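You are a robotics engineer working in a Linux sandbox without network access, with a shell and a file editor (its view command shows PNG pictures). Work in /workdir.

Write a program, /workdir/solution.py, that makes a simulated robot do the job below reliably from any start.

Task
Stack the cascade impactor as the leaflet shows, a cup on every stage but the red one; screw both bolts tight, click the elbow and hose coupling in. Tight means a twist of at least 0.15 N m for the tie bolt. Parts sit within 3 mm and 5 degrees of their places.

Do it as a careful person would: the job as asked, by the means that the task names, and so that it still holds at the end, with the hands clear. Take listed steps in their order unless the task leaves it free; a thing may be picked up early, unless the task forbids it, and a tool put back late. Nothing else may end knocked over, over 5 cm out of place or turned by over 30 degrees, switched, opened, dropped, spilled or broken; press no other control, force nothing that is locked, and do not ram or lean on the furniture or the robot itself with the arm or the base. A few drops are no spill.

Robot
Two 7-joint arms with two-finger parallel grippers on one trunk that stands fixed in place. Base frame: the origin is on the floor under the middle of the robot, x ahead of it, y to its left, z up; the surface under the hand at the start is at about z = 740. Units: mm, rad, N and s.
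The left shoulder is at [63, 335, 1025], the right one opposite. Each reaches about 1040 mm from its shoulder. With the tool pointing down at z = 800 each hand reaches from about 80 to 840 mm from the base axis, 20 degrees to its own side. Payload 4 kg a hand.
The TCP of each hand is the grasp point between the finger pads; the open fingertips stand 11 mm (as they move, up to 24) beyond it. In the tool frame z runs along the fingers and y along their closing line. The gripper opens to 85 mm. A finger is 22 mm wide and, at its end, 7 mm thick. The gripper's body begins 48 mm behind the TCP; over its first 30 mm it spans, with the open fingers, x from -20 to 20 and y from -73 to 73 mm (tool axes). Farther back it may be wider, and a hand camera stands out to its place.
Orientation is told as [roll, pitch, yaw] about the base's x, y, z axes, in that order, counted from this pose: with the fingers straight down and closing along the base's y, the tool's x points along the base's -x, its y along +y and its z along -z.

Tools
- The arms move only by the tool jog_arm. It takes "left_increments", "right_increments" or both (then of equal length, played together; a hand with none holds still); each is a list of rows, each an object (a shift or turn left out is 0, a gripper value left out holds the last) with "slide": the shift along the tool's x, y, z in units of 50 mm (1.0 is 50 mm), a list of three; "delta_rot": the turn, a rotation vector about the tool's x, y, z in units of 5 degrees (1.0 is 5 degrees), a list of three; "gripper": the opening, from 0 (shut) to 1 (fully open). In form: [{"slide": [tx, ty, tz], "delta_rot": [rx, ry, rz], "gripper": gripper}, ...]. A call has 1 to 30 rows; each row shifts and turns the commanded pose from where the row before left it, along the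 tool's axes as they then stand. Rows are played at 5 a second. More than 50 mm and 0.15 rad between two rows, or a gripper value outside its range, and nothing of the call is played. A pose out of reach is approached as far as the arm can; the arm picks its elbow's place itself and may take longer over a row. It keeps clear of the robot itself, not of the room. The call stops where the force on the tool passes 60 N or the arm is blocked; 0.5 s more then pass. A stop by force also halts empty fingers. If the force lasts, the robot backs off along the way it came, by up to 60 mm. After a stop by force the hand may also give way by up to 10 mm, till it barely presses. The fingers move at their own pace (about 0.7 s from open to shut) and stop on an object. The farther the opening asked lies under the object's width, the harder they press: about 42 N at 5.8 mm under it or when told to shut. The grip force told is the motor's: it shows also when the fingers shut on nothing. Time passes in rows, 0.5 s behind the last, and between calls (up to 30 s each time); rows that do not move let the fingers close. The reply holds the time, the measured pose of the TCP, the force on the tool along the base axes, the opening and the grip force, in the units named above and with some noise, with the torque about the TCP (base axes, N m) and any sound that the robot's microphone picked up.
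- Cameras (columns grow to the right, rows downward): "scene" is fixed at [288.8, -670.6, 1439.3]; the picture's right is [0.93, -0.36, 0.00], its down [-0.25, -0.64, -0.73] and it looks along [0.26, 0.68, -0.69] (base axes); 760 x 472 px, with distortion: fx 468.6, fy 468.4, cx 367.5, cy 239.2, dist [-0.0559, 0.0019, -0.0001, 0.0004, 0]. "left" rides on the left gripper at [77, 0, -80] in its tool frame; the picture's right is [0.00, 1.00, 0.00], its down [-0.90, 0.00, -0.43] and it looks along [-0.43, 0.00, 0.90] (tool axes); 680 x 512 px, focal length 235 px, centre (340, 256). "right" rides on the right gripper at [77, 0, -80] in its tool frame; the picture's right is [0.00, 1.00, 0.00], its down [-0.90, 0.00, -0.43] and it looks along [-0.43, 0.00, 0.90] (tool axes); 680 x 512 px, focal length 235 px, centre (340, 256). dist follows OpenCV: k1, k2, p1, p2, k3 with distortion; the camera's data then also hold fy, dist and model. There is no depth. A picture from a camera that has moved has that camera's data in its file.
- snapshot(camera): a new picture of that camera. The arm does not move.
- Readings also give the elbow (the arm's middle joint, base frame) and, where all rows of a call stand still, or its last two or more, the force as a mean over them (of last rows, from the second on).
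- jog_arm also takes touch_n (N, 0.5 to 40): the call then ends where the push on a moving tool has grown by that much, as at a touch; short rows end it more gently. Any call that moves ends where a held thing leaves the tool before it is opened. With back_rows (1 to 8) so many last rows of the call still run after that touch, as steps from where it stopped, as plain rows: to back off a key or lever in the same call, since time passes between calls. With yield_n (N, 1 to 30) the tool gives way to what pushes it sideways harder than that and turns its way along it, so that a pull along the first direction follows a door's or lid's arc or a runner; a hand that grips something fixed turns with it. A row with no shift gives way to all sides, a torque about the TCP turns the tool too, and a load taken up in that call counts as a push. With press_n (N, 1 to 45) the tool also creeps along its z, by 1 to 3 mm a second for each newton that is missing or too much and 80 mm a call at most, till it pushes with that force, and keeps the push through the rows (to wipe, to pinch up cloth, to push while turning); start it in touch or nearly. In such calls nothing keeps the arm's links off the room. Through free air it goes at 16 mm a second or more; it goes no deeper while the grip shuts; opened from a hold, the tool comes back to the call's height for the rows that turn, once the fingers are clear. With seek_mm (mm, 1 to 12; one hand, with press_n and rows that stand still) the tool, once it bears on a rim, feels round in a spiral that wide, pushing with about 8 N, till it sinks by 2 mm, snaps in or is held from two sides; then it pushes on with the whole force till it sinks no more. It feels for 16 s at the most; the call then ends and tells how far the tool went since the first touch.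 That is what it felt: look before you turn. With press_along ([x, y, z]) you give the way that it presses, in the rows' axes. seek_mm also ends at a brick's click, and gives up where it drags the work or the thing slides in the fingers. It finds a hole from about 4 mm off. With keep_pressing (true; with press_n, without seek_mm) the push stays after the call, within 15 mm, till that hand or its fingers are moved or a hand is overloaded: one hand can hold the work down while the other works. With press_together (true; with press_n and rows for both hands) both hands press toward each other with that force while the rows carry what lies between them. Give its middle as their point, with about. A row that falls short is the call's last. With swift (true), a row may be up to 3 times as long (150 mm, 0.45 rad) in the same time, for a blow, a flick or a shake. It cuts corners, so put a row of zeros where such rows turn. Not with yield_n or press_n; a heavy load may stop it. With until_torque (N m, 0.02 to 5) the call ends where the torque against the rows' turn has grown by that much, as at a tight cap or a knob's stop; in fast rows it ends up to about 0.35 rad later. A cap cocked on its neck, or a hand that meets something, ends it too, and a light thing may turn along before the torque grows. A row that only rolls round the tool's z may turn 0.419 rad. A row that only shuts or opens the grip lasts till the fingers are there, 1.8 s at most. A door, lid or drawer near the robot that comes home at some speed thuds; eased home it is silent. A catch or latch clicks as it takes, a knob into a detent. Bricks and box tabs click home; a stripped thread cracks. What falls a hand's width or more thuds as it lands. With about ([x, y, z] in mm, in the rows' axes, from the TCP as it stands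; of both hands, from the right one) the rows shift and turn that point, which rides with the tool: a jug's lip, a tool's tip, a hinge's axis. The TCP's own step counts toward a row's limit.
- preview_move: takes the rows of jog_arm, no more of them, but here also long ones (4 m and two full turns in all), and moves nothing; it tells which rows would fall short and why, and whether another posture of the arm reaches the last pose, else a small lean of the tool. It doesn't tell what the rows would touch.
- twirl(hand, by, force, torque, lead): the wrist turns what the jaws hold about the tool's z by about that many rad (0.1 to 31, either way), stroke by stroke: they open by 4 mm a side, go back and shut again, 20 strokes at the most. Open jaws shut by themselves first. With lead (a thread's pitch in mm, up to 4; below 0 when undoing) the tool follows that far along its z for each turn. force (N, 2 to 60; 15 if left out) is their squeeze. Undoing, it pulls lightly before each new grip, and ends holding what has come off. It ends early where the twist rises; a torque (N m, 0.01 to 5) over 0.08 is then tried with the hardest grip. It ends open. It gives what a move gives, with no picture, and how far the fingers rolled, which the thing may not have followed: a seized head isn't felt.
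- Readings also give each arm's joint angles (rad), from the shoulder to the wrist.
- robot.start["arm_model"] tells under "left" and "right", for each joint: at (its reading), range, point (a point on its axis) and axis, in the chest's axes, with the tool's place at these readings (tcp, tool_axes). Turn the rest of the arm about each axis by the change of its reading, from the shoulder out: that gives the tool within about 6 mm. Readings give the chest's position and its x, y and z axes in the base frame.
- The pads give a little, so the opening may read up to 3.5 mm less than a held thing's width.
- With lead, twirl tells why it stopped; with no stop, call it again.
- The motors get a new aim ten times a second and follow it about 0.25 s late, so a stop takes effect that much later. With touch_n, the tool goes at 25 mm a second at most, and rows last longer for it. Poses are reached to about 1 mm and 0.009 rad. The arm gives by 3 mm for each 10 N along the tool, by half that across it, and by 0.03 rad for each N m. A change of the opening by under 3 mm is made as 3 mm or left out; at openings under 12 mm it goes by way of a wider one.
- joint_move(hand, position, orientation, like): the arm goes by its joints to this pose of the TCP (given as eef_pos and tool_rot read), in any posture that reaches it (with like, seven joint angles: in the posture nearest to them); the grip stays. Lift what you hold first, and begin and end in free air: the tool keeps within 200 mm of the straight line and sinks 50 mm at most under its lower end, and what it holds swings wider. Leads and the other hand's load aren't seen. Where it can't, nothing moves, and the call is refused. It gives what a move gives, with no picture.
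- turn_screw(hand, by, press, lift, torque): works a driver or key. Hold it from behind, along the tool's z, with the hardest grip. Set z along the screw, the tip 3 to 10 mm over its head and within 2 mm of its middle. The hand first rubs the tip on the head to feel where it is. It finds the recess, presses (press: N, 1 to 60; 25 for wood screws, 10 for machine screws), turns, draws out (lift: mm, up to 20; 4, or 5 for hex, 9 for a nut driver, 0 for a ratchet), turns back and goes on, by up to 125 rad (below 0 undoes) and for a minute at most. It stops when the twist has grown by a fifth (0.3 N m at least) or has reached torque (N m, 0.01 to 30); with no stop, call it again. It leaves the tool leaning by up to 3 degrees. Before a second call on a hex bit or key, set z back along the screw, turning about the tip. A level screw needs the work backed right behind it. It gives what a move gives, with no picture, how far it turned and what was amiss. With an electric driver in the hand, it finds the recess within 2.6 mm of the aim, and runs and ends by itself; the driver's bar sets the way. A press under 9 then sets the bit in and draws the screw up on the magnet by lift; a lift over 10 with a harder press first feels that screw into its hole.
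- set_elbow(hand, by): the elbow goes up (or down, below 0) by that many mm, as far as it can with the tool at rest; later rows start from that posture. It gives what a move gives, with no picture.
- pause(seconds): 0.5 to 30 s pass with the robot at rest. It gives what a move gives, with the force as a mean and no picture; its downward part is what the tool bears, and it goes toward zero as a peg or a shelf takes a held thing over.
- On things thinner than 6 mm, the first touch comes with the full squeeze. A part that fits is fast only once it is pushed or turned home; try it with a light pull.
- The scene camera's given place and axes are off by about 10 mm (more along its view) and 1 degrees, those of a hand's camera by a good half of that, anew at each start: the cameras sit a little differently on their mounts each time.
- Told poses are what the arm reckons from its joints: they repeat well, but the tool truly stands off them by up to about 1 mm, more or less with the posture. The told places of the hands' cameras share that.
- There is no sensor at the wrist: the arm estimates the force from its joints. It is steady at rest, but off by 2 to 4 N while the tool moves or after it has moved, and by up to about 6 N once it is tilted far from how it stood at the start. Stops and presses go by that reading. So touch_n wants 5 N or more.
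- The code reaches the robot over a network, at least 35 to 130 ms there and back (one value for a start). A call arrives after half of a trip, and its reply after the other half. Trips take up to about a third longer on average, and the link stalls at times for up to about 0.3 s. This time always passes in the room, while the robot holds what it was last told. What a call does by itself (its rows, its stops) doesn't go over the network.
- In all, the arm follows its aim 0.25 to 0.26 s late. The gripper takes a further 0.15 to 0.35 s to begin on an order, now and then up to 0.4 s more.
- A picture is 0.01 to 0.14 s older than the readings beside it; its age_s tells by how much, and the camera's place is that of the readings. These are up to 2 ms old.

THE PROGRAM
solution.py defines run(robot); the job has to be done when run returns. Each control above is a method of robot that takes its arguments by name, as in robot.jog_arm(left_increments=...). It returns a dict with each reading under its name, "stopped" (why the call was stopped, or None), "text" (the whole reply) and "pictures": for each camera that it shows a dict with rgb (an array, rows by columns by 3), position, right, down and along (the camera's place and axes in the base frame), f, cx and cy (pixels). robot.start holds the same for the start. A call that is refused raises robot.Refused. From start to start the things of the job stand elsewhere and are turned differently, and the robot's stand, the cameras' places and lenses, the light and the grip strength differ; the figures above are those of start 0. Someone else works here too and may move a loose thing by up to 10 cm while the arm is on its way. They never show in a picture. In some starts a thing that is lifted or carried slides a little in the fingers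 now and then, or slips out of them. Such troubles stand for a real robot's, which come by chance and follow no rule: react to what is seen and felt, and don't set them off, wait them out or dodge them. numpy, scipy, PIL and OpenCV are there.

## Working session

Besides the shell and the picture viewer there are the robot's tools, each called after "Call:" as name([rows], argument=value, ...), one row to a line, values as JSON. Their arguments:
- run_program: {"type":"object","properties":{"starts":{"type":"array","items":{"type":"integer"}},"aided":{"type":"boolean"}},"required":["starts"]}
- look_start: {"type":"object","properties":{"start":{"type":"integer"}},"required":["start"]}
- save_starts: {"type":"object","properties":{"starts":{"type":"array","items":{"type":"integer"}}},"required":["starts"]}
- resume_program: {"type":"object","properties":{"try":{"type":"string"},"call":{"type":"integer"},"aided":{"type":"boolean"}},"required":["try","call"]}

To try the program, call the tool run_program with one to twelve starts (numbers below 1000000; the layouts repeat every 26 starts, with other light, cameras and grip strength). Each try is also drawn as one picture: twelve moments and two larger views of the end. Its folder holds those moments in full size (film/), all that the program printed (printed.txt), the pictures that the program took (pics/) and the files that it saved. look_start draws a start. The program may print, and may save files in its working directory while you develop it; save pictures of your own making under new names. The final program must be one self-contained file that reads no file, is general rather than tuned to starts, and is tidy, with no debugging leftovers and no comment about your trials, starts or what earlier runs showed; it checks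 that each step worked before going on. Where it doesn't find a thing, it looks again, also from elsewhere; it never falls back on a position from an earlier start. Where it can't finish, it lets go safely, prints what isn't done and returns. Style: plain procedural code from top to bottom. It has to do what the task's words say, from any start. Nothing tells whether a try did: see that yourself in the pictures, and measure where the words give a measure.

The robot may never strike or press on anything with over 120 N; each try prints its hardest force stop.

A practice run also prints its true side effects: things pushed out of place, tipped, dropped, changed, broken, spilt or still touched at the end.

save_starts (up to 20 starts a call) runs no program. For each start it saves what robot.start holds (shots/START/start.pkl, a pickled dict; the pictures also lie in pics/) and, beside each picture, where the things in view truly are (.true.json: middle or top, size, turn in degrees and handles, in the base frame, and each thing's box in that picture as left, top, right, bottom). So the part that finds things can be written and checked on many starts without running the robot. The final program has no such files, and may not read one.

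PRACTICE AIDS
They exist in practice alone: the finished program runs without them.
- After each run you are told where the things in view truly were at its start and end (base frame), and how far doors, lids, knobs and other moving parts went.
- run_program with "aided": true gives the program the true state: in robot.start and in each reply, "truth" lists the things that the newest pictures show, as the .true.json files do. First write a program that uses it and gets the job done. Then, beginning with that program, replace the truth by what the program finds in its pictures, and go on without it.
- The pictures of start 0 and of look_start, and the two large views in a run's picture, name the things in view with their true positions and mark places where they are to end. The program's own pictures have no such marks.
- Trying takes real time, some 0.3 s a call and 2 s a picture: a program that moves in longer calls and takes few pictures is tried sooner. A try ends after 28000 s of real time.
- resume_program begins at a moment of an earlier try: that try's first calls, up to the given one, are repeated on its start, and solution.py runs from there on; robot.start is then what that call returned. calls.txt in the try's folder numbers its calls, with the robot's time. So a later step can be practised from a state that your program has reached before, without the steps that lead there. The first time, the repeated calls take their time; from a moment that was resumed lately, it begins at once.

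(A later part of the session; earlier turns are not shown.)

```bash
cd /workdir; sed -n 1,330p dev/p3.py
```

```text
# ---------------------------------------------------------------- keeping track of the parts

def survey(robot, hand, lookouts, lowest=245):
    """Pictures from above these spots, with the fingers now wide and now narrow."""
    views = []
    for (x, y), opening in zip(lookouts, (85, 36, 85, 36)):
        stances = np.array([(x, y, world["table"] + z, 0, 0.26) for z in range(lowest, 370, 20)])
        costs = stances[:, 2] / 50 + strain(hand, stances) + crowding(stances, hand_spheres(85), obstacles())
        travel(robot, hand, stances[costs.argmin()], opening)
        views.append(look(robot, hand))
    return views


def take_stock(views, names):
    """Look for these parts all over the table. Returns the names of those that were not seen."""
    unseen = list(names)
    if any(name in RACK_PLACES for name in names):
        rating, rack = find_rack(views)
        standing = {name: rack_pose(rack, name) for name in RACK_PLACES if name in names and rating > 0.6}
        print("    rack", round(rating, 2), [round(rate(views, standing_shape(name), pose), 2) for name, pose in standing.items()])  # DBG
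        for name, pose in standing.items():
            if rate(views, standing_shape(name), pose) > 0.2:
                parts.update({"rack": rack, name: pose})
                unseen.remove(name)
    for kind, count in (("base", 8), ("cone", 8), ("stage", 20), ("cup", 30)):
        wanted, known = [name for name in unseen if kind_of(name) == kind], obstacles(unseen)
        found = [(rating, pose) for rating, pose in (candidates(views, kind, world["table"], count) if wanted else [])
                 if rating > 0.36 and distances(pose[0] + 6 * UP, known).min(initial=99) > 12]
        misfits = np.array([[colour_misfit(views, pose, name) if kind == "stage" else 0 for _, pose in found]
                            for name in wanted]).reshape(len(wanted), len(found))
        for row, column in zip(*linear_sum_assignment(misfits - [60 * rating for rating, _ in found])):
            print("    stock", wanted[row], found[column][1][0].round(), round(found[column][0], 2), round(misfits[row, column]), len(found))  # DBG
            if misfits[row, column] < 24:
                parts[wanted[row]] = found[column][1]
                unseen.remove(wanted[row])
    if "base" in names and "base" not in unseen:
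        parts["socket"] = compose(parts["base"], (SOCKET, np.eye(3)))
    return unseen


def search(robot, names, views):
    """Find these parts in the views at hand, else by looking round. Raises RuntimeError where that fails."""
    unseen = take_stock(views, names) if views else names
    first = "left" if names[0] in parts and parts[names[0]][0][1] > 0 else "right"
    for lookouts in (OTHER_LOOKOUTS, LOOKOUTS):
        views = []
        for hand in sorted(SIDE, key=lambda hand: hand != first):
            if unseen:
                views += survey(robot, hand, lookouts * (1, SIDE[hand]))
                unseen = take_stock(views, unseen)
    if unseen:
        raise RuntimeError(f"cannot find: {', '.join(unseen)}")


def bounds_of(spots):
    """The corners of the area that these spots span, as far as the hands may go."""
    return np.clip([np.min(spots, axis=0), np.max(spots, axis=0)], *HAND_AREA)


def without_others(view, name):
    """The view with the outlines of all other parts blanked out."""
    mask = view["open"].copy()
    for other in set(parts) - {name}:
        for pixel in project(view, shown_outline(view, SHAPES[kind_of(other)], parts[other])[0]):
            cv2.circle(mask, pixel.round().astype(int).tolist(), 2, 0, -1)
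    return dict(view, open=mask)


def fallen_guesses(views, name):
    """Rough poses of a stage or cup within 150 mm of its last place, at any lean and with either face up."""
    kind, known, area = kind_of(name), obstacles([name]), parts[name][0][:2] + [[-150], [150]]
    edges = edges_on_plane(views, world["table"] + 15, area)
    edges = [each[np.argsort(-edges[2])[:4000]] for each in edges]
    levels, guesses = world["table"] + np.arange(0, 41, 4), []
    for lean in np.radians(np.arange(0, 91, 12.5)):
        for direction in circle(1, 0, int(28 * np.sin(lean)) + 1):
            rotation = spin(lean * direction)
            for shape in (SHAPES[kind], SHAPES["overturned " + kind]):
                votes = ring_votes(edges, shape, rotation[:, 2], levels, area)
                cells = np.argwhere(votes > 0.5 * votes.max())
                spots = np.c_[area[0] + 2 * cells[:, 1:], levels[cells[:, 0]]]
                clear = distances(spots + rotation[:, 2] * height_of(kind), known).min(1) > 2
                strengths = votes[tuple(cells.T)] * clear
                guesses.append((strengths.max(), shape, (spots[strengths.argmax()], rotation)))
    return [guess[1:] for guess in sorted(guesses, key=lambda guess: -guess[0])[:24]]


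def find_fallen(views, name):
    """Look for a stage or cup near its last place, in any way that it may lie.

    Returns the best rating, the pose of the part taken as a plain disc, and whether its underside is up.
    """
    kind, known, views = kind_of(name), obstacles([name]), [without_others(view, name) for view in views]
    guesses, found, top = fallen_guesses(views, name), [], height_of(kind) * UP
    for _ in range(2):
        for shape, pose in guesses:
            pose = fit(views, shape, pose, (5, 5, 5, 0.2, 0.2, 0), pose[1], top / 2, (3.0, 2.0, 1.5, 1.0, 0.6))
            lowest = min((circle(radius, bottom) @ pose[1][2]).min() for _, _, radius, bottom, _ in shape["rods"])
            clear = distances(pose[0] + pose[1] @ top, known).min() > 2.5 and pose[0][2] + lowest > world["table"] - 4
            if clear and (kind == "cup" or colour_misfit(views, pose, name) < 24):
                found.append((sum(evidence(view, shape, pose).sum() for view in views), shape, pose))
        if not found:
            return 0.0, None, False
        _, shape, pose = max(found, key=lambda item: item[0])
        guesses = [(SHAPES[face + kind], compose(pose, (share * top, np.eye(3))))
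                   for face in ("", "overturned ") for share in (-1, -0.5, -0.25, 0, 0.25, 0.5, 1)]
    world["found"] = sorted(found, key=lambda item: -item[0])  # DBG
    overturned = rate(views, SHAPES["cup floor"], pose) < 0.25 if kind == "cup" else shape is not SHAPES[kind]
    return rate(views, shape, pose), pose, overturned


def standing_shape(name):
    """The shape of a part as it shows where it stands, less what has been put on it."""
    kind = kind_of(name)
    if kind == "base" and stack:
        top = max(parts[each][0][2] for each in stack if each in STAGES) - world["table"] + 25
        return dict(SHAPES[kind], humps=SHAPES[kind]["humps"] + [(0, 0, 28, BASE_SEAT - 1, top)])
    if name in STAGES and name in stack and name != stack[-1]:
        return SHAPES["filled stage"]
    return SHAPES[dict(bolt="knob", coupling="sunk coupling").get(kind, kind)]


def askew(pose, other):
    """Whether two poses are clearly turned against each other, a half turn aside."""
    return abs(np.sin(yaw_of(pose[1]) - yaw_of(other[1]))) > 0.2


def sight_ears(view):
    """Correct the cone's turn where its ears clearly show somewhere else."""
    shape, pose = SHAPES["cone"], parts["cone"]
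    other = best_yaw([view], shape, pose[0], np.radians(np.arange(0, 180, 2)))
    print(f"    ears {rate([view], shape, pose):.2f} {rate([view], shape, other):.2f} at {np.degrees(yaw_of(other[1])):.0f}")  # DBG
    if 0 < rate([view], shape, pose) < rate([view], shape, other) - 0.1:
        parts["cone"] = other


def sight(view, name, least=0.0, faintest=0.25):
    """Correct a part's pose, if it is off by least mm, from a view that should show it. False if it is not there."""
    shape, (position, rotation) = standing_shape(name), parts[name]
    turns = np.radians(np.arange(-7.5, 8, 2.5)) if name == "cone" else [0]
    poses = [best_shift([view], shape, (position, yawed(turn) @ rotation), grid(1.5, 6, 6)) for turn in turns]
    poses = [fit([view], shape, pose, (3, 3, 0, 0, 0, 0.05 if "lines" in shape else 0)) for pose in poses]
    rating, pose = max(((rate([view], shape, pose), pose) for pose in poses), key=lambda item: item[0])
    print(f"    sight {name} r={rating:.2f} moved {(pose[0] - parts[name][0]).round(1)} yaw {np.degrees(yaw_of(pose[1] @ parts[name][1].T)):.1f}", true_error(name, pose))  # DBG
    if rating < faintest:
        return False
    toward = unit((view["eye"] - position) * (1, 1, 0))
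    nearer = (pose[0] - position) @ toward
    if slanting(view) and abs(nearer) < 4:
        pose = (pose[0] - 0.7 * nearer * toward, pose[1])
    if np.linalg.norm(pose[0] - position) >= least:
        parts[name] = pose
    if name == "cone":
        sight_ears(view)
    return True


def sight_load(view, hand):
    """Correct how the held part sits in the fingers, in case it has slid or swung.

    The grasp is believed unless the picture clearly tells otherwise, or the part has already missed its place.
    """
    arm = arms[hand]
    kind, tool = kind_of(arm["held"]), arm["pose"]
    shape, pivot = SHAPES[kind], (GRIPS[kind]["low"] + 5) * UP
    expected = compose(tool, arm["load"])
    swings = np.radians(np.arange(-12, 12.5, 1.0 if kind == "bolt" else 4.0))
    guesses = [turned(expected, swing * tool[1][:, 1], expected[0] + expected[1] @ pivot) for swing in swings]
    reach, trust = (15, 0.0) if arm["misses"] else (6, 0.14)
    axes = np.c_[np.cross(tool[1][:, 1], UP), tool[1][:, 1], UP]
    shifts = grid(1.0, 0, 0, 9) if slanting(view) else grid(1.5, reach, 0, 9) @ tool[1].T
    guesses = [best_shift([view], shape, guess, shifts) for guess in guesses]
    guesses = sorted(guesses, key=lambda guess: -evidence(view, shape, guess).sum())[:3]
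    twist = 0.05 if "lines" in shape else 0
    ahead, down = (0.1, 1.0) if slanting(view) else (1.0, 0.1)
    steady = fit([view], shape, expected, (ahead, 0.3, down, 0, 0, twist), axes, pivot)
    slid = max((fit([view], shape, guess, (3 * ahead, 0.3, 3, 0, 0.1, twist), axes, pivot) for guess in guesses),
               key=lambda pose: evidence(view, shape, pose).sum())
    pose = slid if evidence(view, shape, slid).sum() > (evidence(view, shape, steady) + trust).sum() else steady
    for tag, each in (("steady", steady), ("slid", slid)): print(f"    load {tag}{'*' if each is pose else ''} r={evidence(view, shape, each).mean() + 0.25:.2f} n={len(evidence(view, shape, each))} {((each[0] - expected[0]) @ axes).round(1)} {np.degrees(Rotation.from_matrix(each[1] @ expected[1].T).as_rotvec() @ axes).round(1)}", true_error(arm["held"], each))  # DBG
    if evidence(view, shape, pose).sum() > 0:
        arm["load"] = relative(tool, pose)


def true_error(name, pose):  # DBG
    kind = kind_of(name)  # DBG
    centre = pose[0] + pose[1][:, 2] * dict(stage=12.5, cup=6.5, cone=29, bolt=93, elbow=35, coupling=20, base=18, socket=0)[kind]  # DBG
    near = [t for t in world["truth"] if kind in t["name"] and np.linalg.norm(t["centre"] - centre) < 18]  # DBG
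    near.sort(key=lambda t: np.linalg.norm(t["centre"] - centre))  # DBG
    return f"| true err {(centre - near[0]['centre']).round(1)} at {near[0]['centre']} tilt {near[0]['tilt']} yaw {near[0]['yaw']}" if near else ""  # DBG
  # DBG
  # DBG
def footing(name):
    """The part that this one goes onto."""
    kind = kind_of(name)
    if kind == "coupling":
        return "socket"
    if kind == "bolt" or not stack:
        return "base"
    return "cone" if kind == "elbow" else [each for each in stack if each in STAGES][-1]


def place_for(name):
    """The pose that a part is to end in."""
    kind, base, below = kind_of(name), parts["base"], parts[footing(name)][0]
    if kind == "bolt":
        return compose(base, (np.array([0, POST_Y if name == "bolt 1" else -POST_Y, BOLT_SEAT]), np.eye(3)))
    seat = dict(cup=CUP_SEAT, elbow=ELBOW_SEAT, coupling=COUPLING_SEAT).get(kind, STAGE_PITCH if stack else BASE_SEAT)
    return below + seat * UP, base[1] @ yawed(np.pi if kind == "elbow" else 0)


# ---------------------------------------------------------------- handling

def nearest(stances, stance):
    return stances[np.abs(stances[:, 3] - stance[3]).argmin()]


def grasp(robot, hand, name, stance, entry):
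    """Sink into a stance, by feel over the last entry mm, close the fingers on the part and lift it."""
    arm, grip = arms[hand], GRIPS[kind_of(name)]
    if lower(robot, hand, stance, min(entry, grip["rise"] - 14), 0) > 3:
        raise RuntimeError(f"the fingers met something on the way down to {name}")
    set_fingers(robot, hand, grip["width"] - 7)
    print("    gap", arm["gap"], "q", np.round(world["reply"][hand + "_joint angles"], 2))  # DBG
    if abs(arm["gap"] - grip["width"]) > 2.5:
        raise RuntimeError(f"the fingers did not close on {name}")
    position, rotation = relative(arm["pose"], parts[name])
    squared = spin(np.cross(rotation[:, 2], rotation[:, 2] * (1, 0, 1))) @ rotation
    arm.update(held=name, misses=0, load=(position * (1, 0, 1), squared))
    nudge(robot, hand, grip["lift"] * UP, step=12, settle=0)


def take(robot, name):
    """Pick a part up; a bolt that stands in its post is also drawn out of the slot. Returns the hand that holds it."""
    grip, confirmed = GRIPS[kind_of(name)], False
    for _ in range(4):
        if name in astray:
            confirmed = find_again(robot, name) < 4
        cost, hand, load, stance = plan_grip(name, place_for(name))
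        print(f"{name} t={world['reply']['clock']} {hand} cost {cost:.1f} at {stance[:3].round()} {np.degrees(stance[3:]).round()}")  # DBG
        if cost > 150:
            raise RuntimeError(f"no hand can get at {name}")
        travel(robot, hand, raised(stance, grip["rise"]), grip["opening"])
        before = parts[name]
        if not sight(look(robot, hand), name, faintest=0.2 if confirmed else 0.35):
            astray.add(name)
        elif np.linalg.norm(parts[name][0] - before[0]) < 8 and not askew(parts[name], before):
            break
    else:
        raise RuntimeError(f"{name} does not stay where it is seen")
    grasp(robot, hand, name, nearest(holding_stances(kind_of(name), load, parts[name]), stance), 22)
    outward = (parts[name][0] - parts["base"][0]) * (1, 1, 0)
    if kind_of(name) == "bolt" and np.linalg.norm(outward) < POST_Y + 20:
        nudge(robot, hand, 30 * unit(outward), step=8)
        parts[name] = rack_pose(parts["rack"], name)
    return hand


def line_up(robot, hand, name):
    """Hold a part beside its place and look at both. Returns the stance that puts it there."""
    arm, kind = arms[hand], kind_of(name)
    for _ in range(4):
        stance = best_put(hand, name, arm["load"], place_for(name))[1]
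        print(f"  put cost {best_put(hand, name, arm['load'], place_for(name))[0]:.1f} at {stance[:3].round()} {np.degrees(stance[3:]).round()}")  # DBG
        travel(robot, hand, standoff(kind, stance[None])[0])
        view = look(robot, hand)
        sight_load(view, hand)
        if not (sight(view, "cone") and sight(view, "base", least=4) if kind == "bolt" else sight(view, footing(name))):
            raise RuntimeError(f"the place for {name} is not where it was")
        if "cone" in stack and askew(parts["cone"], parts["base"]):
            raise RuntimeError("the cone's ears are not over the posts")
        better = nearest(holding_stances(kind, arm["load"], place_for(name)), stance)
        if np.linalg.norm(better[:3] - stance[:3]) < 8 and np.abs(better[3:] - stance[3:]).max() < 0.06:
            return better
    raise RuntimeError(f"{name} does not keep still in the fingers")


def slot_way(stance, goal):
    """The poses that bring a hanging bolt round the end of the cone's ear and sideways into its slot."""
    centre, axes = parts["cone"]
    outward = axes[:, 1] * np.sign(axes[:, 1] @ (goal[0] - centre))
    front = -parts["base"][1][:, 0]
    spots = [centre + out * outward + ahead * front for out, ahead in ((76, 25), (76, 0), (66, 0), (POST_Y, 0))]
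    return [pose_of(stance + np.r_[(spot - goal[0])[:2], HOVER, 0, 0]) for spot in spots]


def tap(robot, hand, stance, offset):
    """How far above its stance the coupling comes to bear when it is set down with this offset."""
    height = lower(robot, hand, stance + np.r_[offset, 0, 0], GRIPS["coupling"]["entry"], -4)
    arms[hand]["aim"] = arms[hand]["pose"]
    return height


def find_mouth(robot, hand, stance):
    """Tap the coupling's tip on the socket's rim and then round the mouth. Returns whether it sank in.

    The taps spread mostly along the camera's line of sight, where the picture tells least.
    """
    rim = tap(robot, hand, stance, -5.5 * parts["base"][1][:, 0])
    offsets = sorted(grid(1.7, 5.2, 1.8), key=lambda offset: np.hypot(offset[0], 1.8 * offset[1]))
    return any(tap(robot, hand, stance, yawed(stance[3]) @ offset) < rim - 0.9 for offset in offsets)


def click_in(robot, hand):
    """Push a part home from the mouth of its place, try it with a light pull, and push it home again."""
    arm = arms[hand]
    snapped = press(robot, hand, 22, 15) or press(robot, hand, 32, 15)
    print("    press", arm["pose"][0].round(1), arm["force"])  # DBG
    press(robot, hand, 1, 12)
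    seated, pull = arm["pose"][0][2], 1.5 * UP @ arm["aim"][1] / 50
    popped = "heard: pop" in jog(robot, hand, [dict(slide=pull.tolist())] * 3 + still(3))["text"]
    fast = snapped and not popped and arm["pose"][0][2] < seated + 3.6
    print("    pull", round(arm["pose"][0][2] - seated, 1), arm["force"])  # DBG
    jog(robot, hand, [dict(slide=(-pull).tolist())] * 3)
    press(robot, hand, 22, 10)
    press(robot, hand, 1, 12)
    print("    rest", arm["pose"][0].round(1), arm["force"])  # DBG
    return fast


def in_countersink(robot, hand, stance, goal):
    """Lower a bolt and tell whether its tip is in the post. Where it stands high, compare it with the post's rim."""
    height = lower(robot, hand, stance, GRIPS["bolt"]["entry"], 4)
    if height > 1.3:
        rim = lower(robot, hand, stance + np.r_[8 * unit((goal[0] - parts["base"][0])[:2]), 0, 0, 0], height + 2, 4)
        return lower(robot, hand, stance, height + 2, 4) < rim - 1.2
    return height > -2
```

```bash
cd /workdir; sed -n 331,610p dev/p3.py; cat dev/t25.py; cat dev/bolttest.py; cat dev/off.py
```

```text
def centre_stack(robot, hand, stance, goal):
    """Use the play between the stages to bring the top one over the middle of the base. Returns its new pose."""
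    inward = np.r_[np.clip((parts["base"][0] - goal[0])[:2], -2.5, 2.5), 0]
    if np.abs(inward).max() < 0.6:
        return goal
    position, rotation = pose_of(stance)
    move(robot, hand, [(position + shift, rotation) for shift in (2 * UP, 2 * UP + inward, inward)], step=3, settle=2)
    return goal[0] + inward, goal[1]


def let_go(robot, hand, height=50):
    """Open the fingers and rise clear."""
    arm = arms[hand]
    arm["held"] = None
    set_fingers(robot, hand, min(arm["gap"] + RELEASE, 85))
    nudge(robot, hand, height * UP, step=15)


def check_place(robot, hand, name):
    """Raises RuntimeError unless the part is seen where it was let go. A loose bolt may lean a little in its slot."""
    goal, view = parts[name], look(robot, hand)
    if not sight(view, name):
        raise RuntimeError(f"{name} is not seen in its place")
    offset, twist = relative(goal, parts[name])
    if kind_of(name) == "bolt":
        sight_ears(view)
        sits = np.linalg.norm(offset) < 5 and not askew(parts["cone"], parts["base"])
    else:
        sits = np.linalg.norm(offset) < 2.8 and abs(yaw_of(twist)) < 0.05
    if not sits:
        raise RuntimeError(f"{name} does not sit in its place")


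def put(robot, hand, name):
    """Set the held part into its place and check that it sits there."""
    kind = kind_of(name)
    grip, stance, goal = GRIPS[kind], line_up(robot, hand, name), place_for(name)
    way = slot_way(stance, goal) if kind == "bolt" else [pose_of(raised(stance, HOVER))]
    move(robot, hand, way[:3], step=15)
    if kind == "bolt" and move(robot, hand, way[3:], step=3, settle=2, touch_n=7)["stopped"]:
        move(robot, hand, way[2::-1], step=8)
        raise RuntimeError(f"{name} missed the slot")
    if kind == "coupling":
        seated = find_mouth(robot, hand, stance) and click_in(robot, hand)
    elif kind == "elbow":
        seated = lower(robot, hand, stance, grip["entry"], 1) < 6 and click_in(robot, hand)
    elif kind == "bolt":
        seated = in_countersink(robot, hand, stance, goal)
    else:
        seated = abs(lower(robot, hand, stance, grip["entry"], 1)) < 2.8
    if not seated:
        move(robot, hand, way[::-1], step=8)
        raise RuntimeError(f"{name} did not go into its place")
    if kind in ("stage", "cone"):
        goal = centre_stack(robot, hand, stance, goal)
    let_go(robot, hand, grip["rise"])
    parts[name] = goal
    if kind not in PUSH_FITS:
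        check_place(robot, hand, name)


def put_back(robot, hand):
    """Set a held part down where it was taken from, feeling round for its hole if it has one, and let go."""
    name = arms[hand]["held"]
    stance, lift = best_pick(hand, name, arms[hand]["load"])[1], GRIPS[kind_of(name)]["lift"]
    travel(robot, hand, raised(stance, lift))
    for offset in sorted(grid(1.5, 3, 3), key=np.linalg.norm):
        if lower(robot, hand, stance + np.r_[offset, 0, 0], lift - 8, 4) < 5:
            break
    let_go(robot, hand)


def other_face(kind, pose):
    """The pose of a stage or cup, taken as a plain disc, told from its other face."""
    return compose(pose, (height_of(kind) * UP, spin([np.pi, 0, 0])))


def set_down(robot, hand, pose, heading):
    """Lay the held part on the table in this pose and open the fingers a little."""
    arm = arms[hand]
    name, kind = arm["held"], kind_of(arm["held"])
    stance = nearest(holding_stances(kind, arm["load"], pose), heading)
    if np.linalg.norm(stance[:2] - arm["aim"][0][:2]) > 50:
        travel(robot, hand, raised(stance, 30))
    else:
        swing(robot, hand, raised(stance, 30))
    if lower(robot, hand, stance, 8, 5) > 8:
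        raise RuntimeError(f"there is something under {name}")
    arm["held"], parts[name] = None, pose
    set_fingers(robot, hand, GRIPS[kind]["width"] + RELEASE)


def turn_over(robot, hand, name, heading):
    """Turn over the disc between the open fingers: onto its rim, where they take a new grip, and on from there."""
    kind, flat = kind_of(name), parts[name]
    radius, height = GRIPS[kind]["width"] / 2, height_of(kind)
    rim = compose((flat[0], yawed(heading[3])), (np.array([-height / 2, 0, radius]), spin([0, np.pi / 2, 0])))
    for start, tilt, end in ((flat, FORWARD, rim), (other_face(kind, rim), BACKWARD, flat)):
        parts[name] = start
        stance = nearest(holding_stances(kind, planned_load(kind, tilt, 0), start), heading)
        nudge(robot, hand, 8 * UP, settle=0)
        swing(robot, hand, raised(stance, 8))
        grasp(robot, hand, name, stance, 2)
        set_down(robot, hand, end, heading)


def stand_up(robot, name, overturned):
    """Lay a stage or cup that has fallen badly flat on a free spot, right side up."""
    kind, grip = kind_of(name), GRIPS[kind_of(name)]
    choices = [(*best_pick(hand, name, planned_load(kind, tilt, 0)), hand, tilt)
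               for hand in SIDE for tilt in np.linspace(BACKWARD, FORWARD, 19)]
    cost, stance, hand, tilt = min(choices, key=lambda choice: choice[0] + 4 * choice[3] ** 2)
    room, spot, heading = free_spot(hand, name, np.linspace(BACKWARD, FORWARD, 4) if overturned else [tilt])
    print(f"stand up {name} {overturned} t={world['reply']['clock']} {hand} cost {cost:.1f} at {stance[:3].round()} {np.degrees(stance[3:]).round()} tilt {np.degrees(tilt):.0f} room {room:.1f} {spot.round()} {np.degrees(heading[3]):.0f}")  # DBG
    if max(cost, room) > 150:
        raise RuntimeError(f"there is no room to stand {name} up")
    travel(robot, hand, raised(stance, grip["rise"]), grip["opening"])
    grasp(robot, hand, name, stance, 35)
    set_down(robot, hand, (spot, np.eye(3)), heading)
    if overturned:
        turn_over(robot, hand, name, heading)
    nudge(robot, hand, grip["rise"] * UP, step=15)


def look_round(robot, name):
    """Look closely round the last place of a stage or cup, until it is seen to stand well. False if it is not there."""
    for _ in range(4):
        spot = np.clip(parts[name][0][:2], *HAND_AREA + [[70], [-70]])
        views = survey(robot, "left" if spot[1] > 0 else "right", spot + CLOSE_LOOKOUTS, 105)
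        rating, pose, overturned = find_fallen(views, name)
        print(f"fallen {name} r={rating:.2f} over {overturned}", pose and (f"lean {np.degrees(lean_of(pose)):.0f} at {pose[0].round()}", true_error(name, pose)))  # DBG
        if rating < 0.36:
            return False
        parts[name], world["bounds"] = pose, bounds_of([*world["bounds"], pose[0][:2]])
        if not overturned and lean_of(pose) < 0.16 and pose[0][2] < world["table"] + 5:
            parts[name] = (np.r_[pose[0][:2], world["table"]], np.eye(3))
            return True
        stand_up(robot, name, overturned)
    raise RuntimeError(f"{name} does not come to stand upright")


def find_again(robot, name):
    """Find a part that has fallen or been moved, first nearby and then all over the table. Returns how far it went."""
    before = parts[name][0]
    if kind_of(name) not in ("stage", "cup"):
        search(robot, [name], [look(robot, hand) for hand in SIDE if not arms[hand]["parked"]])
    elif not look_round(robot, name):
        search(robot, [name], [])
        if not look_round(robot, name):
            raise RuntimeError(f"cannot make out how {name} lies")
    world["bounds"] = bounds_of([*world["bounds"], parts[name][0][:2]])
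    astray.remove(name)
    return np.linalg.norm(parts[name][0] - before)


def install(robot, name):
    """Bring a part to its place. Where that goes wrong, look again; after three misses, put it back and start over."""
    for _ in range(10):
        hand = next((hand for hand in SIDE if arms[hand]["held"] == name), None)
        try:
            if not hand or (arms[hand]["misses"] < 3 and name not in astray):
                put(robot, hand or take(robot, name), name)
                stack.append(name)
                return
            put_back(robot, hand)
        except RuntimeError as trouble:
            print(f"{trouble}; trying again")
            for hand, arm in arms.items():
                if arm["held"]:
                    arm["misses"] += 1
                elif not arm["parked"] and arm["pose"][0][2] < world["table"] + 260:
                    let_go(robot, hand)
            continue
        if not stack:
            search(robot, ["base"], [look(robot, hand)])
        elif stack[-1] == "cone" and askew(parts["cone"], parts["base"]):
            install(robot, stack.pop())
    raise RuntimeError(f"{name} could not be put in its place")


def next_cup():
    """The farthest loose cup that can be had well, as the stack will grow in front of it."""
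    loose = sorted((name for name in CUPS if name not in stack), key=lambda name: -parts[name][0][0])
    return min(loose, key=lambda name: plan_grip(name, place_for(name))[0] // 15)


def twirl_stance(name):
    """The hand and its stance for turning a bolt's knob, leaning as little as the reach allows.

    The fingertips keep one height: low enough for the knob when it is home, and above the slope of the cone.
    """
    choices, middle = [], np.r_[parts[name][0][:2], world["table"] + BOLT_HOME + KNOB_TOP - 1.5]
    for hand in SIDE:
        heading = bearing_of(hand, middle)
        for tilt in np.radians(np.arange(0, 16, 0.5)):
            stance = np.r_[middle - attitude(heading, tilt)[:, 2] * (fingertip(24) - 5), heading, tilt]
            length = np.linalg.norm(wrists_of(stance) - SHOULDERS[hand])
            choices.append((tilt + max(length - FULL_REACH, 0), length, hand, stance))
    return min(choices, key=lambda choice: choice[:2])[2:]


def tighten(robot, name):
    """Screw a bolt down until it resists twice over, and check that it went down."""
    hand, stance = twirl_stance(name)
    print(f"tighten {name} t={world['reply']['clock']} {hand} {stance[:3].round()} {np.degrees(stance[3:]).round(1)}")  # DBG
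    arm, above, rolled = arms[hand], raised(stance, 38) + (0, 0, 0, 0, 0.1), 0
    for _ in range(3):
        travel(robot, hand, above, 33)
        if not sight(look(robot, hand), name):
            raise RuntimeError(f"the knob of {name} is not where it was")
        stance = twirl_stance(name)[1]
        move(robot, hand, [pose_of(raised(stance, 24))], step=8, settle=0)
        lower(robot, hand, stance, 14, 0)
        for _ in range(7):
            reply = read(robot.twirl(hand=hand, by=31, force=15, lead=0.15, torque=0.3))
            print("    twirl", reply["fingers rolled"], reply["strokes"], reply["stopped"], (arm["pose"][0] - stance[:3]).round(1), arm["force"], reply[hand + "_moment"], np.round(reply[hand + "_joint angles"], 2))  # DBG
            rolled += reply["fingers rolled"]
            resists = "torque" in (reply["stopped"] or "")
            tight = resists and abs(reply["fingers rolled"]) < 0.3
            if tight or (reply["stopped"] and not resists):
                break
        arm["aim"] = arm["pose"]
        if arm["gap"] < 30:
            set_fingers(robot, hand, 33)
        nudge(robot, hand, 24 * UP, step=8)
        centre_wrist(robot, hand)
        move(robot, hand, [pose_of(above)])
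        height = max(BOLT_SEAT - THREAD_PITCH * rolled / (2 * np.pi), BOLT_HOME)
        parts[name] = (np.r_[parts[name][0][:2], world["table"] + height], parts[name][1])
        if tight and height < BOLT_HOME + 1.5:
            return
    raise RuntimeError(f"{name} did not get tight")


# ---------------------------------------------------------------- the job

def get_ready(robot):
    """Bring the arms to rest, find how the cameras sit and where everything is."""
    read(robot.start)
    for hand in SIDE:
        unfold(robot, hand)
    surveys, tables, views = {}, [world["table"]], []
    for hand in SIDE:
        surveys[hand] = survey(robot, hand, LOOKOUTS * (1, SIDE[hand]))
        arms[hand]["mount"], table = calibrate(surveys[hand], rough_mount(surveys[hand]), DOUBT_TABLE)
        tables.append(table)
    world["table"] = np.median(tables)
    for hand in SIDE:
        arms[hand]["mount"] = calibrate(surveys[hand], arms[hand]["mount"], DOUBT_ZOOM)[0]
        views += remounted(surveys[hand], arms[hand]["mount"])
    search(robot, ["base", "cone", *STAGES, *RACK_PLACES, *CUPS], views)
    world["bounds"] = bounds_of([position[:2] for position, _ in parts.values()])
    print("tables", np.round(tables, 1), "base", parts["base"][0].round(1), np.degrees(yaw_of(parts["base"][1])).round(1))  # DBG


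def run(robot):
    steps = [step for stage in STAGES for step in (stage, "cup")][:-1]
    steps += ["cone", "bolt 1", "bolt 2", "tighten bolt 1", "tighten bolt 2", "elbow", "coupling"]
    try:
        get_ready(robot)
        while steps:
            if steps[0].startswith("tighten"):
                tighten(robot, steps[0].removeprefix("tighten "))
            else:
                install(robot, next_cup() if steps[0] == "cup" else steps[0])
            steps.pop(0)
    except (RuntimeError, robot.Refused) as trouble:
        print(f"Stopped: {trouble}. Not done: {', '.join(steps)}.")
    for hand in SIDE:
        try:
            if arms[hand]["held"]:
                put_back(robot, hand)
            park(robot, hand)
        except (RuntimeError, robot.Refused) as trouble:
            print(f"The {hand} hand is not at rest: {trouble}.")
    if not steps:
        print("The impactor is assembled.")
from off import *
import sol as M
run='038_start64'; restore(M,run,15)
ims=[]
for c in (315,317,319):
    v=cview(M,run,c,24.5); tool=v['tool']
    load=M.planned_load('bolt',np.radians(10),0); exp=M.compose(tool,load)
    print(c,M.stance_of(tool).round(2))
    ims.append(overlay(M,v,[(M.SHAPES['bolt'],exp)],box=(280,200,400,340),k=5,edges=False))
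mont(ims,'/workdir/view/a.png',3)


_H = dict(cone=0, b1=0, b2=0, rim=0)
_put, _check, _sink, _place = put, check_place, in_countersink, place_for


def place_for(name):
    pose = _place(name)
    return (pose[0], pose[1] @ yawed(_H["turn"])) if name == "cone" and not _H["cone"] else pose


def check_place(robot, hand, name):
    if name == "cone" and not _H["cone"]:
        _H["cone"] = 1
        parts["cone"] = (parts["cone"][0], _place("cone")[1])
        return
    _check(robot, hand, name)
    key = {"bolt 1": "b1", "bolt 2": "b2"}.get(name)
    if key and not _H[key]:
        _H[key] = 1
        raise RuntimeError("forced retake")


def in_countersink(robot, hand, stance, goal):
    _H["rim"] += 1
    return _sink(robot, hand, raised(stance, -2.5 * (_H["rim"] % 2)), goal)


_run2 = run


def run(robot):
    _H["turn"] = [0.7, -0.7, 0.3, -0.35][int(abs(robot.start["left_eef_pos"][0]) * 10) % 4]
    _b.print("turn", _H["turn"])
    _run2(robot)
import sys,glob,json,pickle,time,os; sys.path.insert(0,'/workdir/dev')
from lib import loadpic, rpy2R
from mont import mont
import numpy as np, cv2
np.set_printoptions(suppress=True,legacy='1.25',linewidth=200)
TRUTH=pickle.load(open('/workdir/dev/truth.pkl','rb'))
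def tool_of(p):
    a=np.radians(25.47); B=np.array([[0,1,0],[-np.cos(a),0,-np.sin(a)],[-np.sin(a),0,np.cos(a)]]).T
    u,_,vt=np.linalg.svd(np.array([p['right'],p['down'],p['along']]).T); R=u@vt@B.T
    return np.array(p['position'])-R@[77,0,-80],R
def survey_views(M,s,h):
    fs=[f for f in sorted(glob.glob(f'/workdir/runs/016_start{s}/pics/*_{h}.png')) if '000_' not in f]; V=[]
    for k,f in enumerate(fs):
        r=json.load(open(f'/workdir/runs/016_start{s}/read_{h}_{k}.json'))
        p=loadpic(f); V.append(M.make_view(p,tool_of(p),r[h+'_finger_gap'],np.zeros(7)))
    return V
def overlay(M,view,items,box=None,k=3,edges=False,gain=1.0):
    if box is None:
        px=np.concatenate([M.project(view,M.shown_outline(view,dict(s,uncovered=True),p)[0]) for s,p in items]); c=(px.min(0)+px.max(0))/2; r=max(np.ptp(px,axis=0))/2+8
        box=(c[0]-r,c[1]-r,c[0]+r,c[1]+r); k=k*75/r if k<20 else k/(2*r)
    A=np.array([[k,0,-k*box[0]],[0,k,-k*box[1]]],float)
    im=cv2.warpAffine(np.clip(view['rgb'][:,:,::-1]*gain,0,255).astype(np.uint8),A,(int(k*(box[2]-box[0])),int(k*(box[3]-box[1]))),flags=cv2.INTER_CUBIC)
    dot=lambda p,c,r=1.2: cv2.circle(im,tuple(np.round((k*(p-box[:2]))*8).astype(int)),int(8*r),c,-1,cv2.LINE_AA,3)
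    if edges:
        for p,w in zip(view['pixels'],view['weights']):
            if box[0]<p[0]<box[2] and box[1]<p[1]<box[3]: dot(p,(0,int(255*w),int(255*w)),0.7)
    for s,p in items:
        P,T,_=M.shown_outline(view,s,p)
        if len(P)==0: continue
        o,w,n=M.match_edges(view,P,T,0.7)
        for q,ww in zip(M.project(view,P),w): dot(q,(0,255,0) if ww>0.4 else (0,0,255))
    return im
MOUNT0={'left':np.r_[1.8,1.2,-4.,np.radians([0.08,-0.31,0.35])],'right':np.r_[-5,-6.4,-0.3,np.radians([-0.23,0.24,0.38])]}
def view0(M,run,n,h,gap):
    p=loadpic(f'/workdir/runs/{run}_start0/pics/{n:03d}_{h}.png'); return M.make_view(p,tool_of(p),gap,MOUNT0[h])
def orthov(M,v,pose,x0,x1,y0,y1,z,res=0.25,gain=1.0,plane='xy'):
    xs=np.arange(x0,x1,res); ys=np.arange(y1,y0,-res); X,Y=np.meshgrid(xs,ys); Z=np.full_like(X,z)
    P=np.stack({'xy':[X,Y,Z],'xz':[X,Z,Y],'yz':[Z,X,Y]}[plane],-1)
    uv=M.project(v,pose[0]+P@pose[1].T).astype(np.float32)
    im=cv2.remap(np.clip(v['rgb'][:,:,::-1]*gain,0,255).astype(np.uint8),uv[...,0],uv[...,1],cv2.INTER_CUBIC)
    for x in range(int(np.ceil(x0/10))*10,int(x1),10):
        u=int((x-x0)/res); cv2.line(im,(u,0),(u,8),(0,255,255)); x%20 or cv2.putText(im,str(x),(u-8,20),0,0.35,(0,255,255))
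    for y in range(int(np.ceil(y0/10))*10,int(y1),10):
        u=int((y1-y)/res); cv2.line(im,(0,u),(8,u),(0,255,255)); cv2.putText(im,str(y),(10,u+4),0,0.35,(0,255,255))
    return im
def load_survey(M,s):
    V,table=pickle.load(open(f'/tmp/sv{s}.pkl','rb')); M.world['table']=table
    for v in V: v['tree']=M.cKDTree(M.edge_keys(v['pixels'],v['normals']))
    return V
def run_mounts(M,run):
    f=f'/tmp/mount_{run}.pkl'
    if not os.path.exists(f):
        out={}
        for h in ('left','right'):
            fs=[x for x in sorted(glob.glob(f'/workdir/runs/{run}/pics/*_{h}.png')) if '000_' not in x][:4]
            V=[]
            for x,g in zip(fs,(85.2,36,85.2,36)):
                p=loadpic(x); V.append(M.make_view(p,tool_of(p),g,np.zeros(7)))
            out[h],out[h+'t']=M.calibrate(V)
        pickle.dump(out,open(f,'wb'))
    return pickle.load(open(f,'rb'))
def rview(M,run,n,gap):
    f=glob.glob(f'/workdir/runs/{run}/pics/{n:03d}_*.png')[0]; h='left' if 'left' in f else 'right'
    p=loadpic(f); return M.make_view(p,tool_of(p),gap,run_mounts(M,run)[h])
import re
def picfile(run,call):
    calls=[int(m) for m in re.findall(r'\[(\d+)\] pic',open(f'/workdir/runs/{run}/log.txt').read())]
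    fs=[f for f in sorted(glob.glob(f'/workdir/runs/{run}/pics/*.png')) if '/000_' not in f]
    return fs[calls.index(call)]
def restore(M,run,step):
    st=pickle.load(open(f'/workdir/runs/{run}/state_{step:02d}.pkl','rb'))
    M.parts.clear(); M.parts.update(st['parts']); M.stack[:]=st['stack']; M.world.update(st['world']); M.world['truth']=[]
    for h in M.SIDE: M.arms[h].update(st['arms'][h])
def cview(M,run,call,gap):
    f=picfile(run,call); h='left' if 'left' in f else 'right'
    p=loadpic(f); return M.make_view(p,tool_of(p),gap,M.arms[h]['mount'])

def uview(M,run,call,gap):
    calls=[int(l.split()[0]) for l in open(f'/workdir/runs/{run}/calls.txt') if 'snapshot' in l]
    fs=[f for f in sorted(glob.glob(f'/workdir/runs/{run}/pics/*.png')) if '/000_' not in f]
    f=fs[calls.index(call)]; h='left' if 'left' in f else 'right'
    p=loadpic(f); return M.make_view(p,tool_of(p),gap,run_mounts(M,run)[h])
```

```bash
cd /workdir; grep -n -v "err \[" runs/038_start64/log.txt | grep -v "^\S*\[[0-9]*\] pic" | sed -n '/^[0-9]*:.*bolt 1 t=/,$p' | cut -c1-220 | head -120; ls runs | tail -20
```

```text
388:bolt 1 t=609.9 right cost 12.4 at [ 699. -229.  947.] [55. 10.]
389:    parked left [ 0.1   0.05 -0.02  1.83  0.    1.26 -0.13] [-0.2 -0.6  0.1]
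390:    [301] pic right gap 
394:    end [-0.1  0.  -0.5] [-2.4  0.5  0.9]
395:    gap 24.1 q [ 0.01  0.82 -0.18  0.97  0.    1.24  0.83]
396:    [305] jog_arm stopped in row 5 (right hand): the held thing left the tool; the commanded pose is now the measured one 
397:    lost at [ 0. -2. 42.] 14.3
398:bolt 1 slipped out of the fingers; trying again
400:bolt 1 t=628.5 right cost 12.4 at [ 699. -229.  947.] [55. 10.]
401:    [309] pic right gap 
405:    end [ 0.1 -0.2 -0.1] [-1.5 -0.7  0. ]
406:    gap 24.5 q [ 0.01  0.83 -0.18  0.95  0.    1.25  0.82]
408:  put cost 11.5 at [648. -25. 970.] [30. 10.]
409:    [315] pic right gap 
413:    ears 0.43 0.58 at 140
414:    sight base r=0.68 moved [ 0.3 -1.9  0. ] yaw -0.3 
415:the cone's ears are not over the posts; trying again
416:  put cost 16.3 at [644. -20. 967.] [-30.  19.]
417:    [317] pic right gap 
421:    ears 0.60 0.57 at 140
422:    sight base r=0.62 moved [ 0.7 -1.   0. ] yaw -0.2 
423:the cone's ears are not over the posts; trying again
424:  put cost 17.5 at [643. -21. 968.] [-30.  20.]
425:    [319] pic right gap 
429:    ears 0.61 0.58 at 140
430:    sight base r=0.64 moved [ 0.6 -1.1  0. ] yaw -0.2 
431:the cone's ears are not over the posts; trying again
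433:    [322] jog_arm stopped in row 7 (right hand): the force on the tool changed by as much as was asked; the commanded pose now lies on the row's line, as far along as the tool go 
435:    end [ 0.5 -0.  39.9] [-0.2  0.   0.9]
437:    [324] jog_arm stopped in row 7 (right hand): the force on the tool changed by as much as was asked; the commanded pose now lies on the row's line, as far along as the tool go 
439:    end [-0.   0.3 39.8] [-0.5  0.1  1. ]
441:    [326] jog_arm stopped in row 7 (right hand): the force on the tool changed by as much as was asked; the commanded pose now lies on the row's line, as far along as the tool go 
443:    end [ 0.4  0.8 39.6] [-0.3 -0.4  1.5]
445:    [328] jog_arm stopped in row 7 (right hand): the force on the tool changed by as much as was asked; the commanded pose now lies on the row's line, as far along as the tool go 
447:    end [ 0.6  0.3 39.7] [-0.6 -0.1  0.7]
449:    [330] jog_arm stopped in row 7 (right hand): the force on the tool changed by as much as was asked; the commanded pose now lies on the row's line, as far along as the tool go 
451:    end [ 0.4  0.4 39.8] [-0.9  0.2  2. ]
453:    [332] jog_arm stopped in row 7 (right hand): the force on the tool changed by as much as was asked; the commanded pose now lies on the row's line, as far along as the tool go 
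455:    end [-0.3  0.3 39.5] [-0.6 -0.8  1. ]
457:    [334] jog_arm stopped in row 8 (right hand): the force on the tool changed by as much as was asked; the commanded pose now lies on the row's line, as far along as the tool go 
459:    end [ 0.3 -0.1 39.3] [-0.8 -0.5  0.8]
461:    [336] jog_arm stopped in row 7 (right hand): the force on the tool changed by as much as was asked; the commanded pose now lies on the row's line, as far along as the tool go 
463:    end [-0.  1. 39.] [-1.1  0.1  1.9]
465:    [338] jog_arm stopped in row 8 (right hand): the force on the tool changed by as much as was asked; the commanded pose now lies on the row's line, as far along as the tool go 
467:    end [ 0.4 -0.2 38.7] [-0.4  0.3  0.2]
469:    [340] jog_arm stopped in row 8 (right hand): the force on the tool changed by as much as was asked; the commanded pose now lies on the row's line, as far along as the tool go 
471:    end [-0.   0.5 38.6] [-1.   0.5  1.1]
473:    [342] jog_arm stopped in row 7 (right hand): the force on the tool changed by as much as was asked; the commanded pose now lies on the row's line, as far along as the tool go 
475:    end [ 0.4 -0.  38.8] [-1.6  0.6  1.1]
477:    [344] jog_arm stopped in row 7 (right hand): the force on the tool changed by as much as was asked; the commanded pose now lies on the row's line, as far along as the tool go 
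479:    end [-0.2 -0.3 38.7] [ 0.  -0.9  1.5]
481:    [346] jog_arm stopped in row 8 (right hand): the force on the tool changed by as much as was asked; the commanded pose now lies on the row's line, as far along as the tool go 
483:    end [ 0.1 -0.2 38.6] [ 0.2 -0.3  0.7]
485:    [348] jog_arm stopped in row 7 (right hand): the force on the tool changed by as much as was asked; the commanded pose now lies on the row's line, as far along as the tool go 
487:    end [ 0.4  0.3 38.7] [-0.5 -0.2  1.2]
489:    [350] jog_arm stopped in row 8 (right hand): the force on the tool changed by as much as was asked; the commanded pose now lies on the row's line, as far along as the tool go 
491:    end [ 0.4 -0.3 38.3] [-1.1  0.3  0.5]
493:    [352] jog_arm stopped in row 8 (right hand): the force on the tool changed by as much as was asked; the commanded pose now lies on the row's line, as far along as the tool go 
495:    end [-0.3 -0.4 38.1] [-1.   0.6  0.8]
497:    [354] jog_arm stopped in row 8 (right hand): the force on the tool changed by as much as was asked; the commanded pose now lies on the row's line, as far along as the tool go 
499:    end [ 0.1 -0.2 37.7] [-0.7 -0.8  1.8]
501:    [356] jog_arm stopped in row 8 (right hand): the force on the tool changed by as much as was asked; the commanded pose now lies on the row's line, as far along as the tool go 
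503:    end [-0.1  0.7 37.9] [-0.7  0.4  0.7]
505:    [358] jog_arm stopped in row 8 (right hand): the force on the tool changed by as much as was asked; the commanded pose now lies on the row's line, as far along as the tool go 
507:    end [-0.2  0.4 37.7] [-0.4 -0.3  0.7]
509:    [360] jog_arm stopped in row 8 (right hand): the force on the tool changed by as much as was asked; the commanded pose now lies on the row's line, as far along as the tool go 
511:    end [ 0.5  0.6 37.5] [-0.4 -0.7  0.6]
513:    [362] jog_arm stopped in row 8 (right hand): the force on the tool changed by as much as was asked; the commanded pose now lies on the row's line, as far along as the tool go 
515:    end [-0.4  0.1 37.2] [-1.6 -0.3  0.7]
517:    [364] jog_arm stopped in row 9 (right hand): the force on the tool changed by as much as was asked; the commanded pose now lies on the row's line, as far along as the tool go 
519:    end [ 0.2  0.4 37.2] [-1.3 -0.7  1.1]
521:    [366] jog_arm stopped in row 8 (right hand): the force on the tool changed by as much as was asked; the commanded pose now lies on the row's line, as far along as the tool go 
523:    end [ 0.1 -0.1 36.9] [-1.2  1.4  1.9]
525:    [368] jog_arm stopped in row 8 (right hand): the force on the tool changed by as much as was asked; the commanded pose now lies on the row's line, as far along as the tool go 
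527:    end [ 0.4  0.4 36.8] [-0.7 -0.3  1.5]
529:    [370] jog_arm stopped in row 8 (right hand): the force on the tool changed by as much as was asked; the commanded pose now lies on the row's line, as far along as the tool go 
531:    end [ 0.5  0.5 36.9] [-0.9 -0.1  0.6]
532:    [371] jog_arm  ['heard: thud']
534: == step 16 cone call 372 real 1171 cpu 87
535:cone t=763.5 right cost 0.5 at [648. -70. 973.] [-1. 10.]
536:    [374] pic right gap 
538:    ears 0.72 0.71 at 140
541:    end [0.4 0.1 0.2] [-0.9 -1.4  0.8]
542:    gap 27.5 q [ 0.49  0.74  0.08  1.01  0.02  1.23 -0.44]
544:  put cost 0.2 at [649. -71. 974.] [40. 10.]
545:    [380] pic right gap 
552:    end [0.7 0.5 0.2] [ 0.8 -1.   2.1]
555:    [387] pic right gap 
557:    ears 0.74 0.74 at 176
558:cone does not sit in its place; trying again
559:cone t=790.9 right cost 0.3 at [648. -70. 973.] [26. 10.]
560:    [389] pic right gap 
562:    ears 0.77 0.77 at 176
565:    end [ 0.   0.1 -0.3] [-0.6 -0.7  1.3]
566:    gap 27.9 q [ 0.38  0.73 -0.06  1.03  0.04  1.2   0.02]
568:  put cost 0.1 at [648. -72. 973.] [30. 10.]
569:    [395] pic right gap 
576:    end [-0.3 -0.2 -0.1] [-0.3 -0.6 -0.2]
579:    [402] pic right gap 
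581:    ears 0.75 0.75 at 0
582:bolt 1 t=816.7 right cost 13.1 at [ 703. -231.  947.] [55. 10.]
583:    [404] pic right gap 
584:    sight bolt 1 r=0.14 moved [ 4.7 -5.3  0. ] yaw -0.0 
585:    [405] pic right gap 
586:    rack 0.89 [0.0]
587:    [407] pic right gap 
588:    [409] pic right gap 
589:    [411] pic right gap 
590:    [413] pic right gap 
591:    rack 1.04 [0.01]
592:    parked right [ 0.3   0.05  0.2   1.83 -0.01  1.26 -0.1 ] [ 0.4  0.  -0.5]
593:    [417] pic left gap 
594:    [419] pic left gap 
595:    [421] pic left gap 
596:    [423] pic left gap 
597:    rack 1.04 [0.01]
598:    parked left [ 0.17  0.05  0.04  1.83  0.    1.26 -0.12] [-0.2 -0.5 -0.1]
599:    [427] pic right gap 
600:    [429] pic right gap 
601:    [431] pic right gap 
034_start57
034_start58
034_start60
034_start61
035_start200
035_start201
035_start202
035_start203
035_start204
035_start205
035_start206
035_start207
035_start208
035_start209
036_start201
037_start201
038_start204
038_start62
038_start63
038_start64
```

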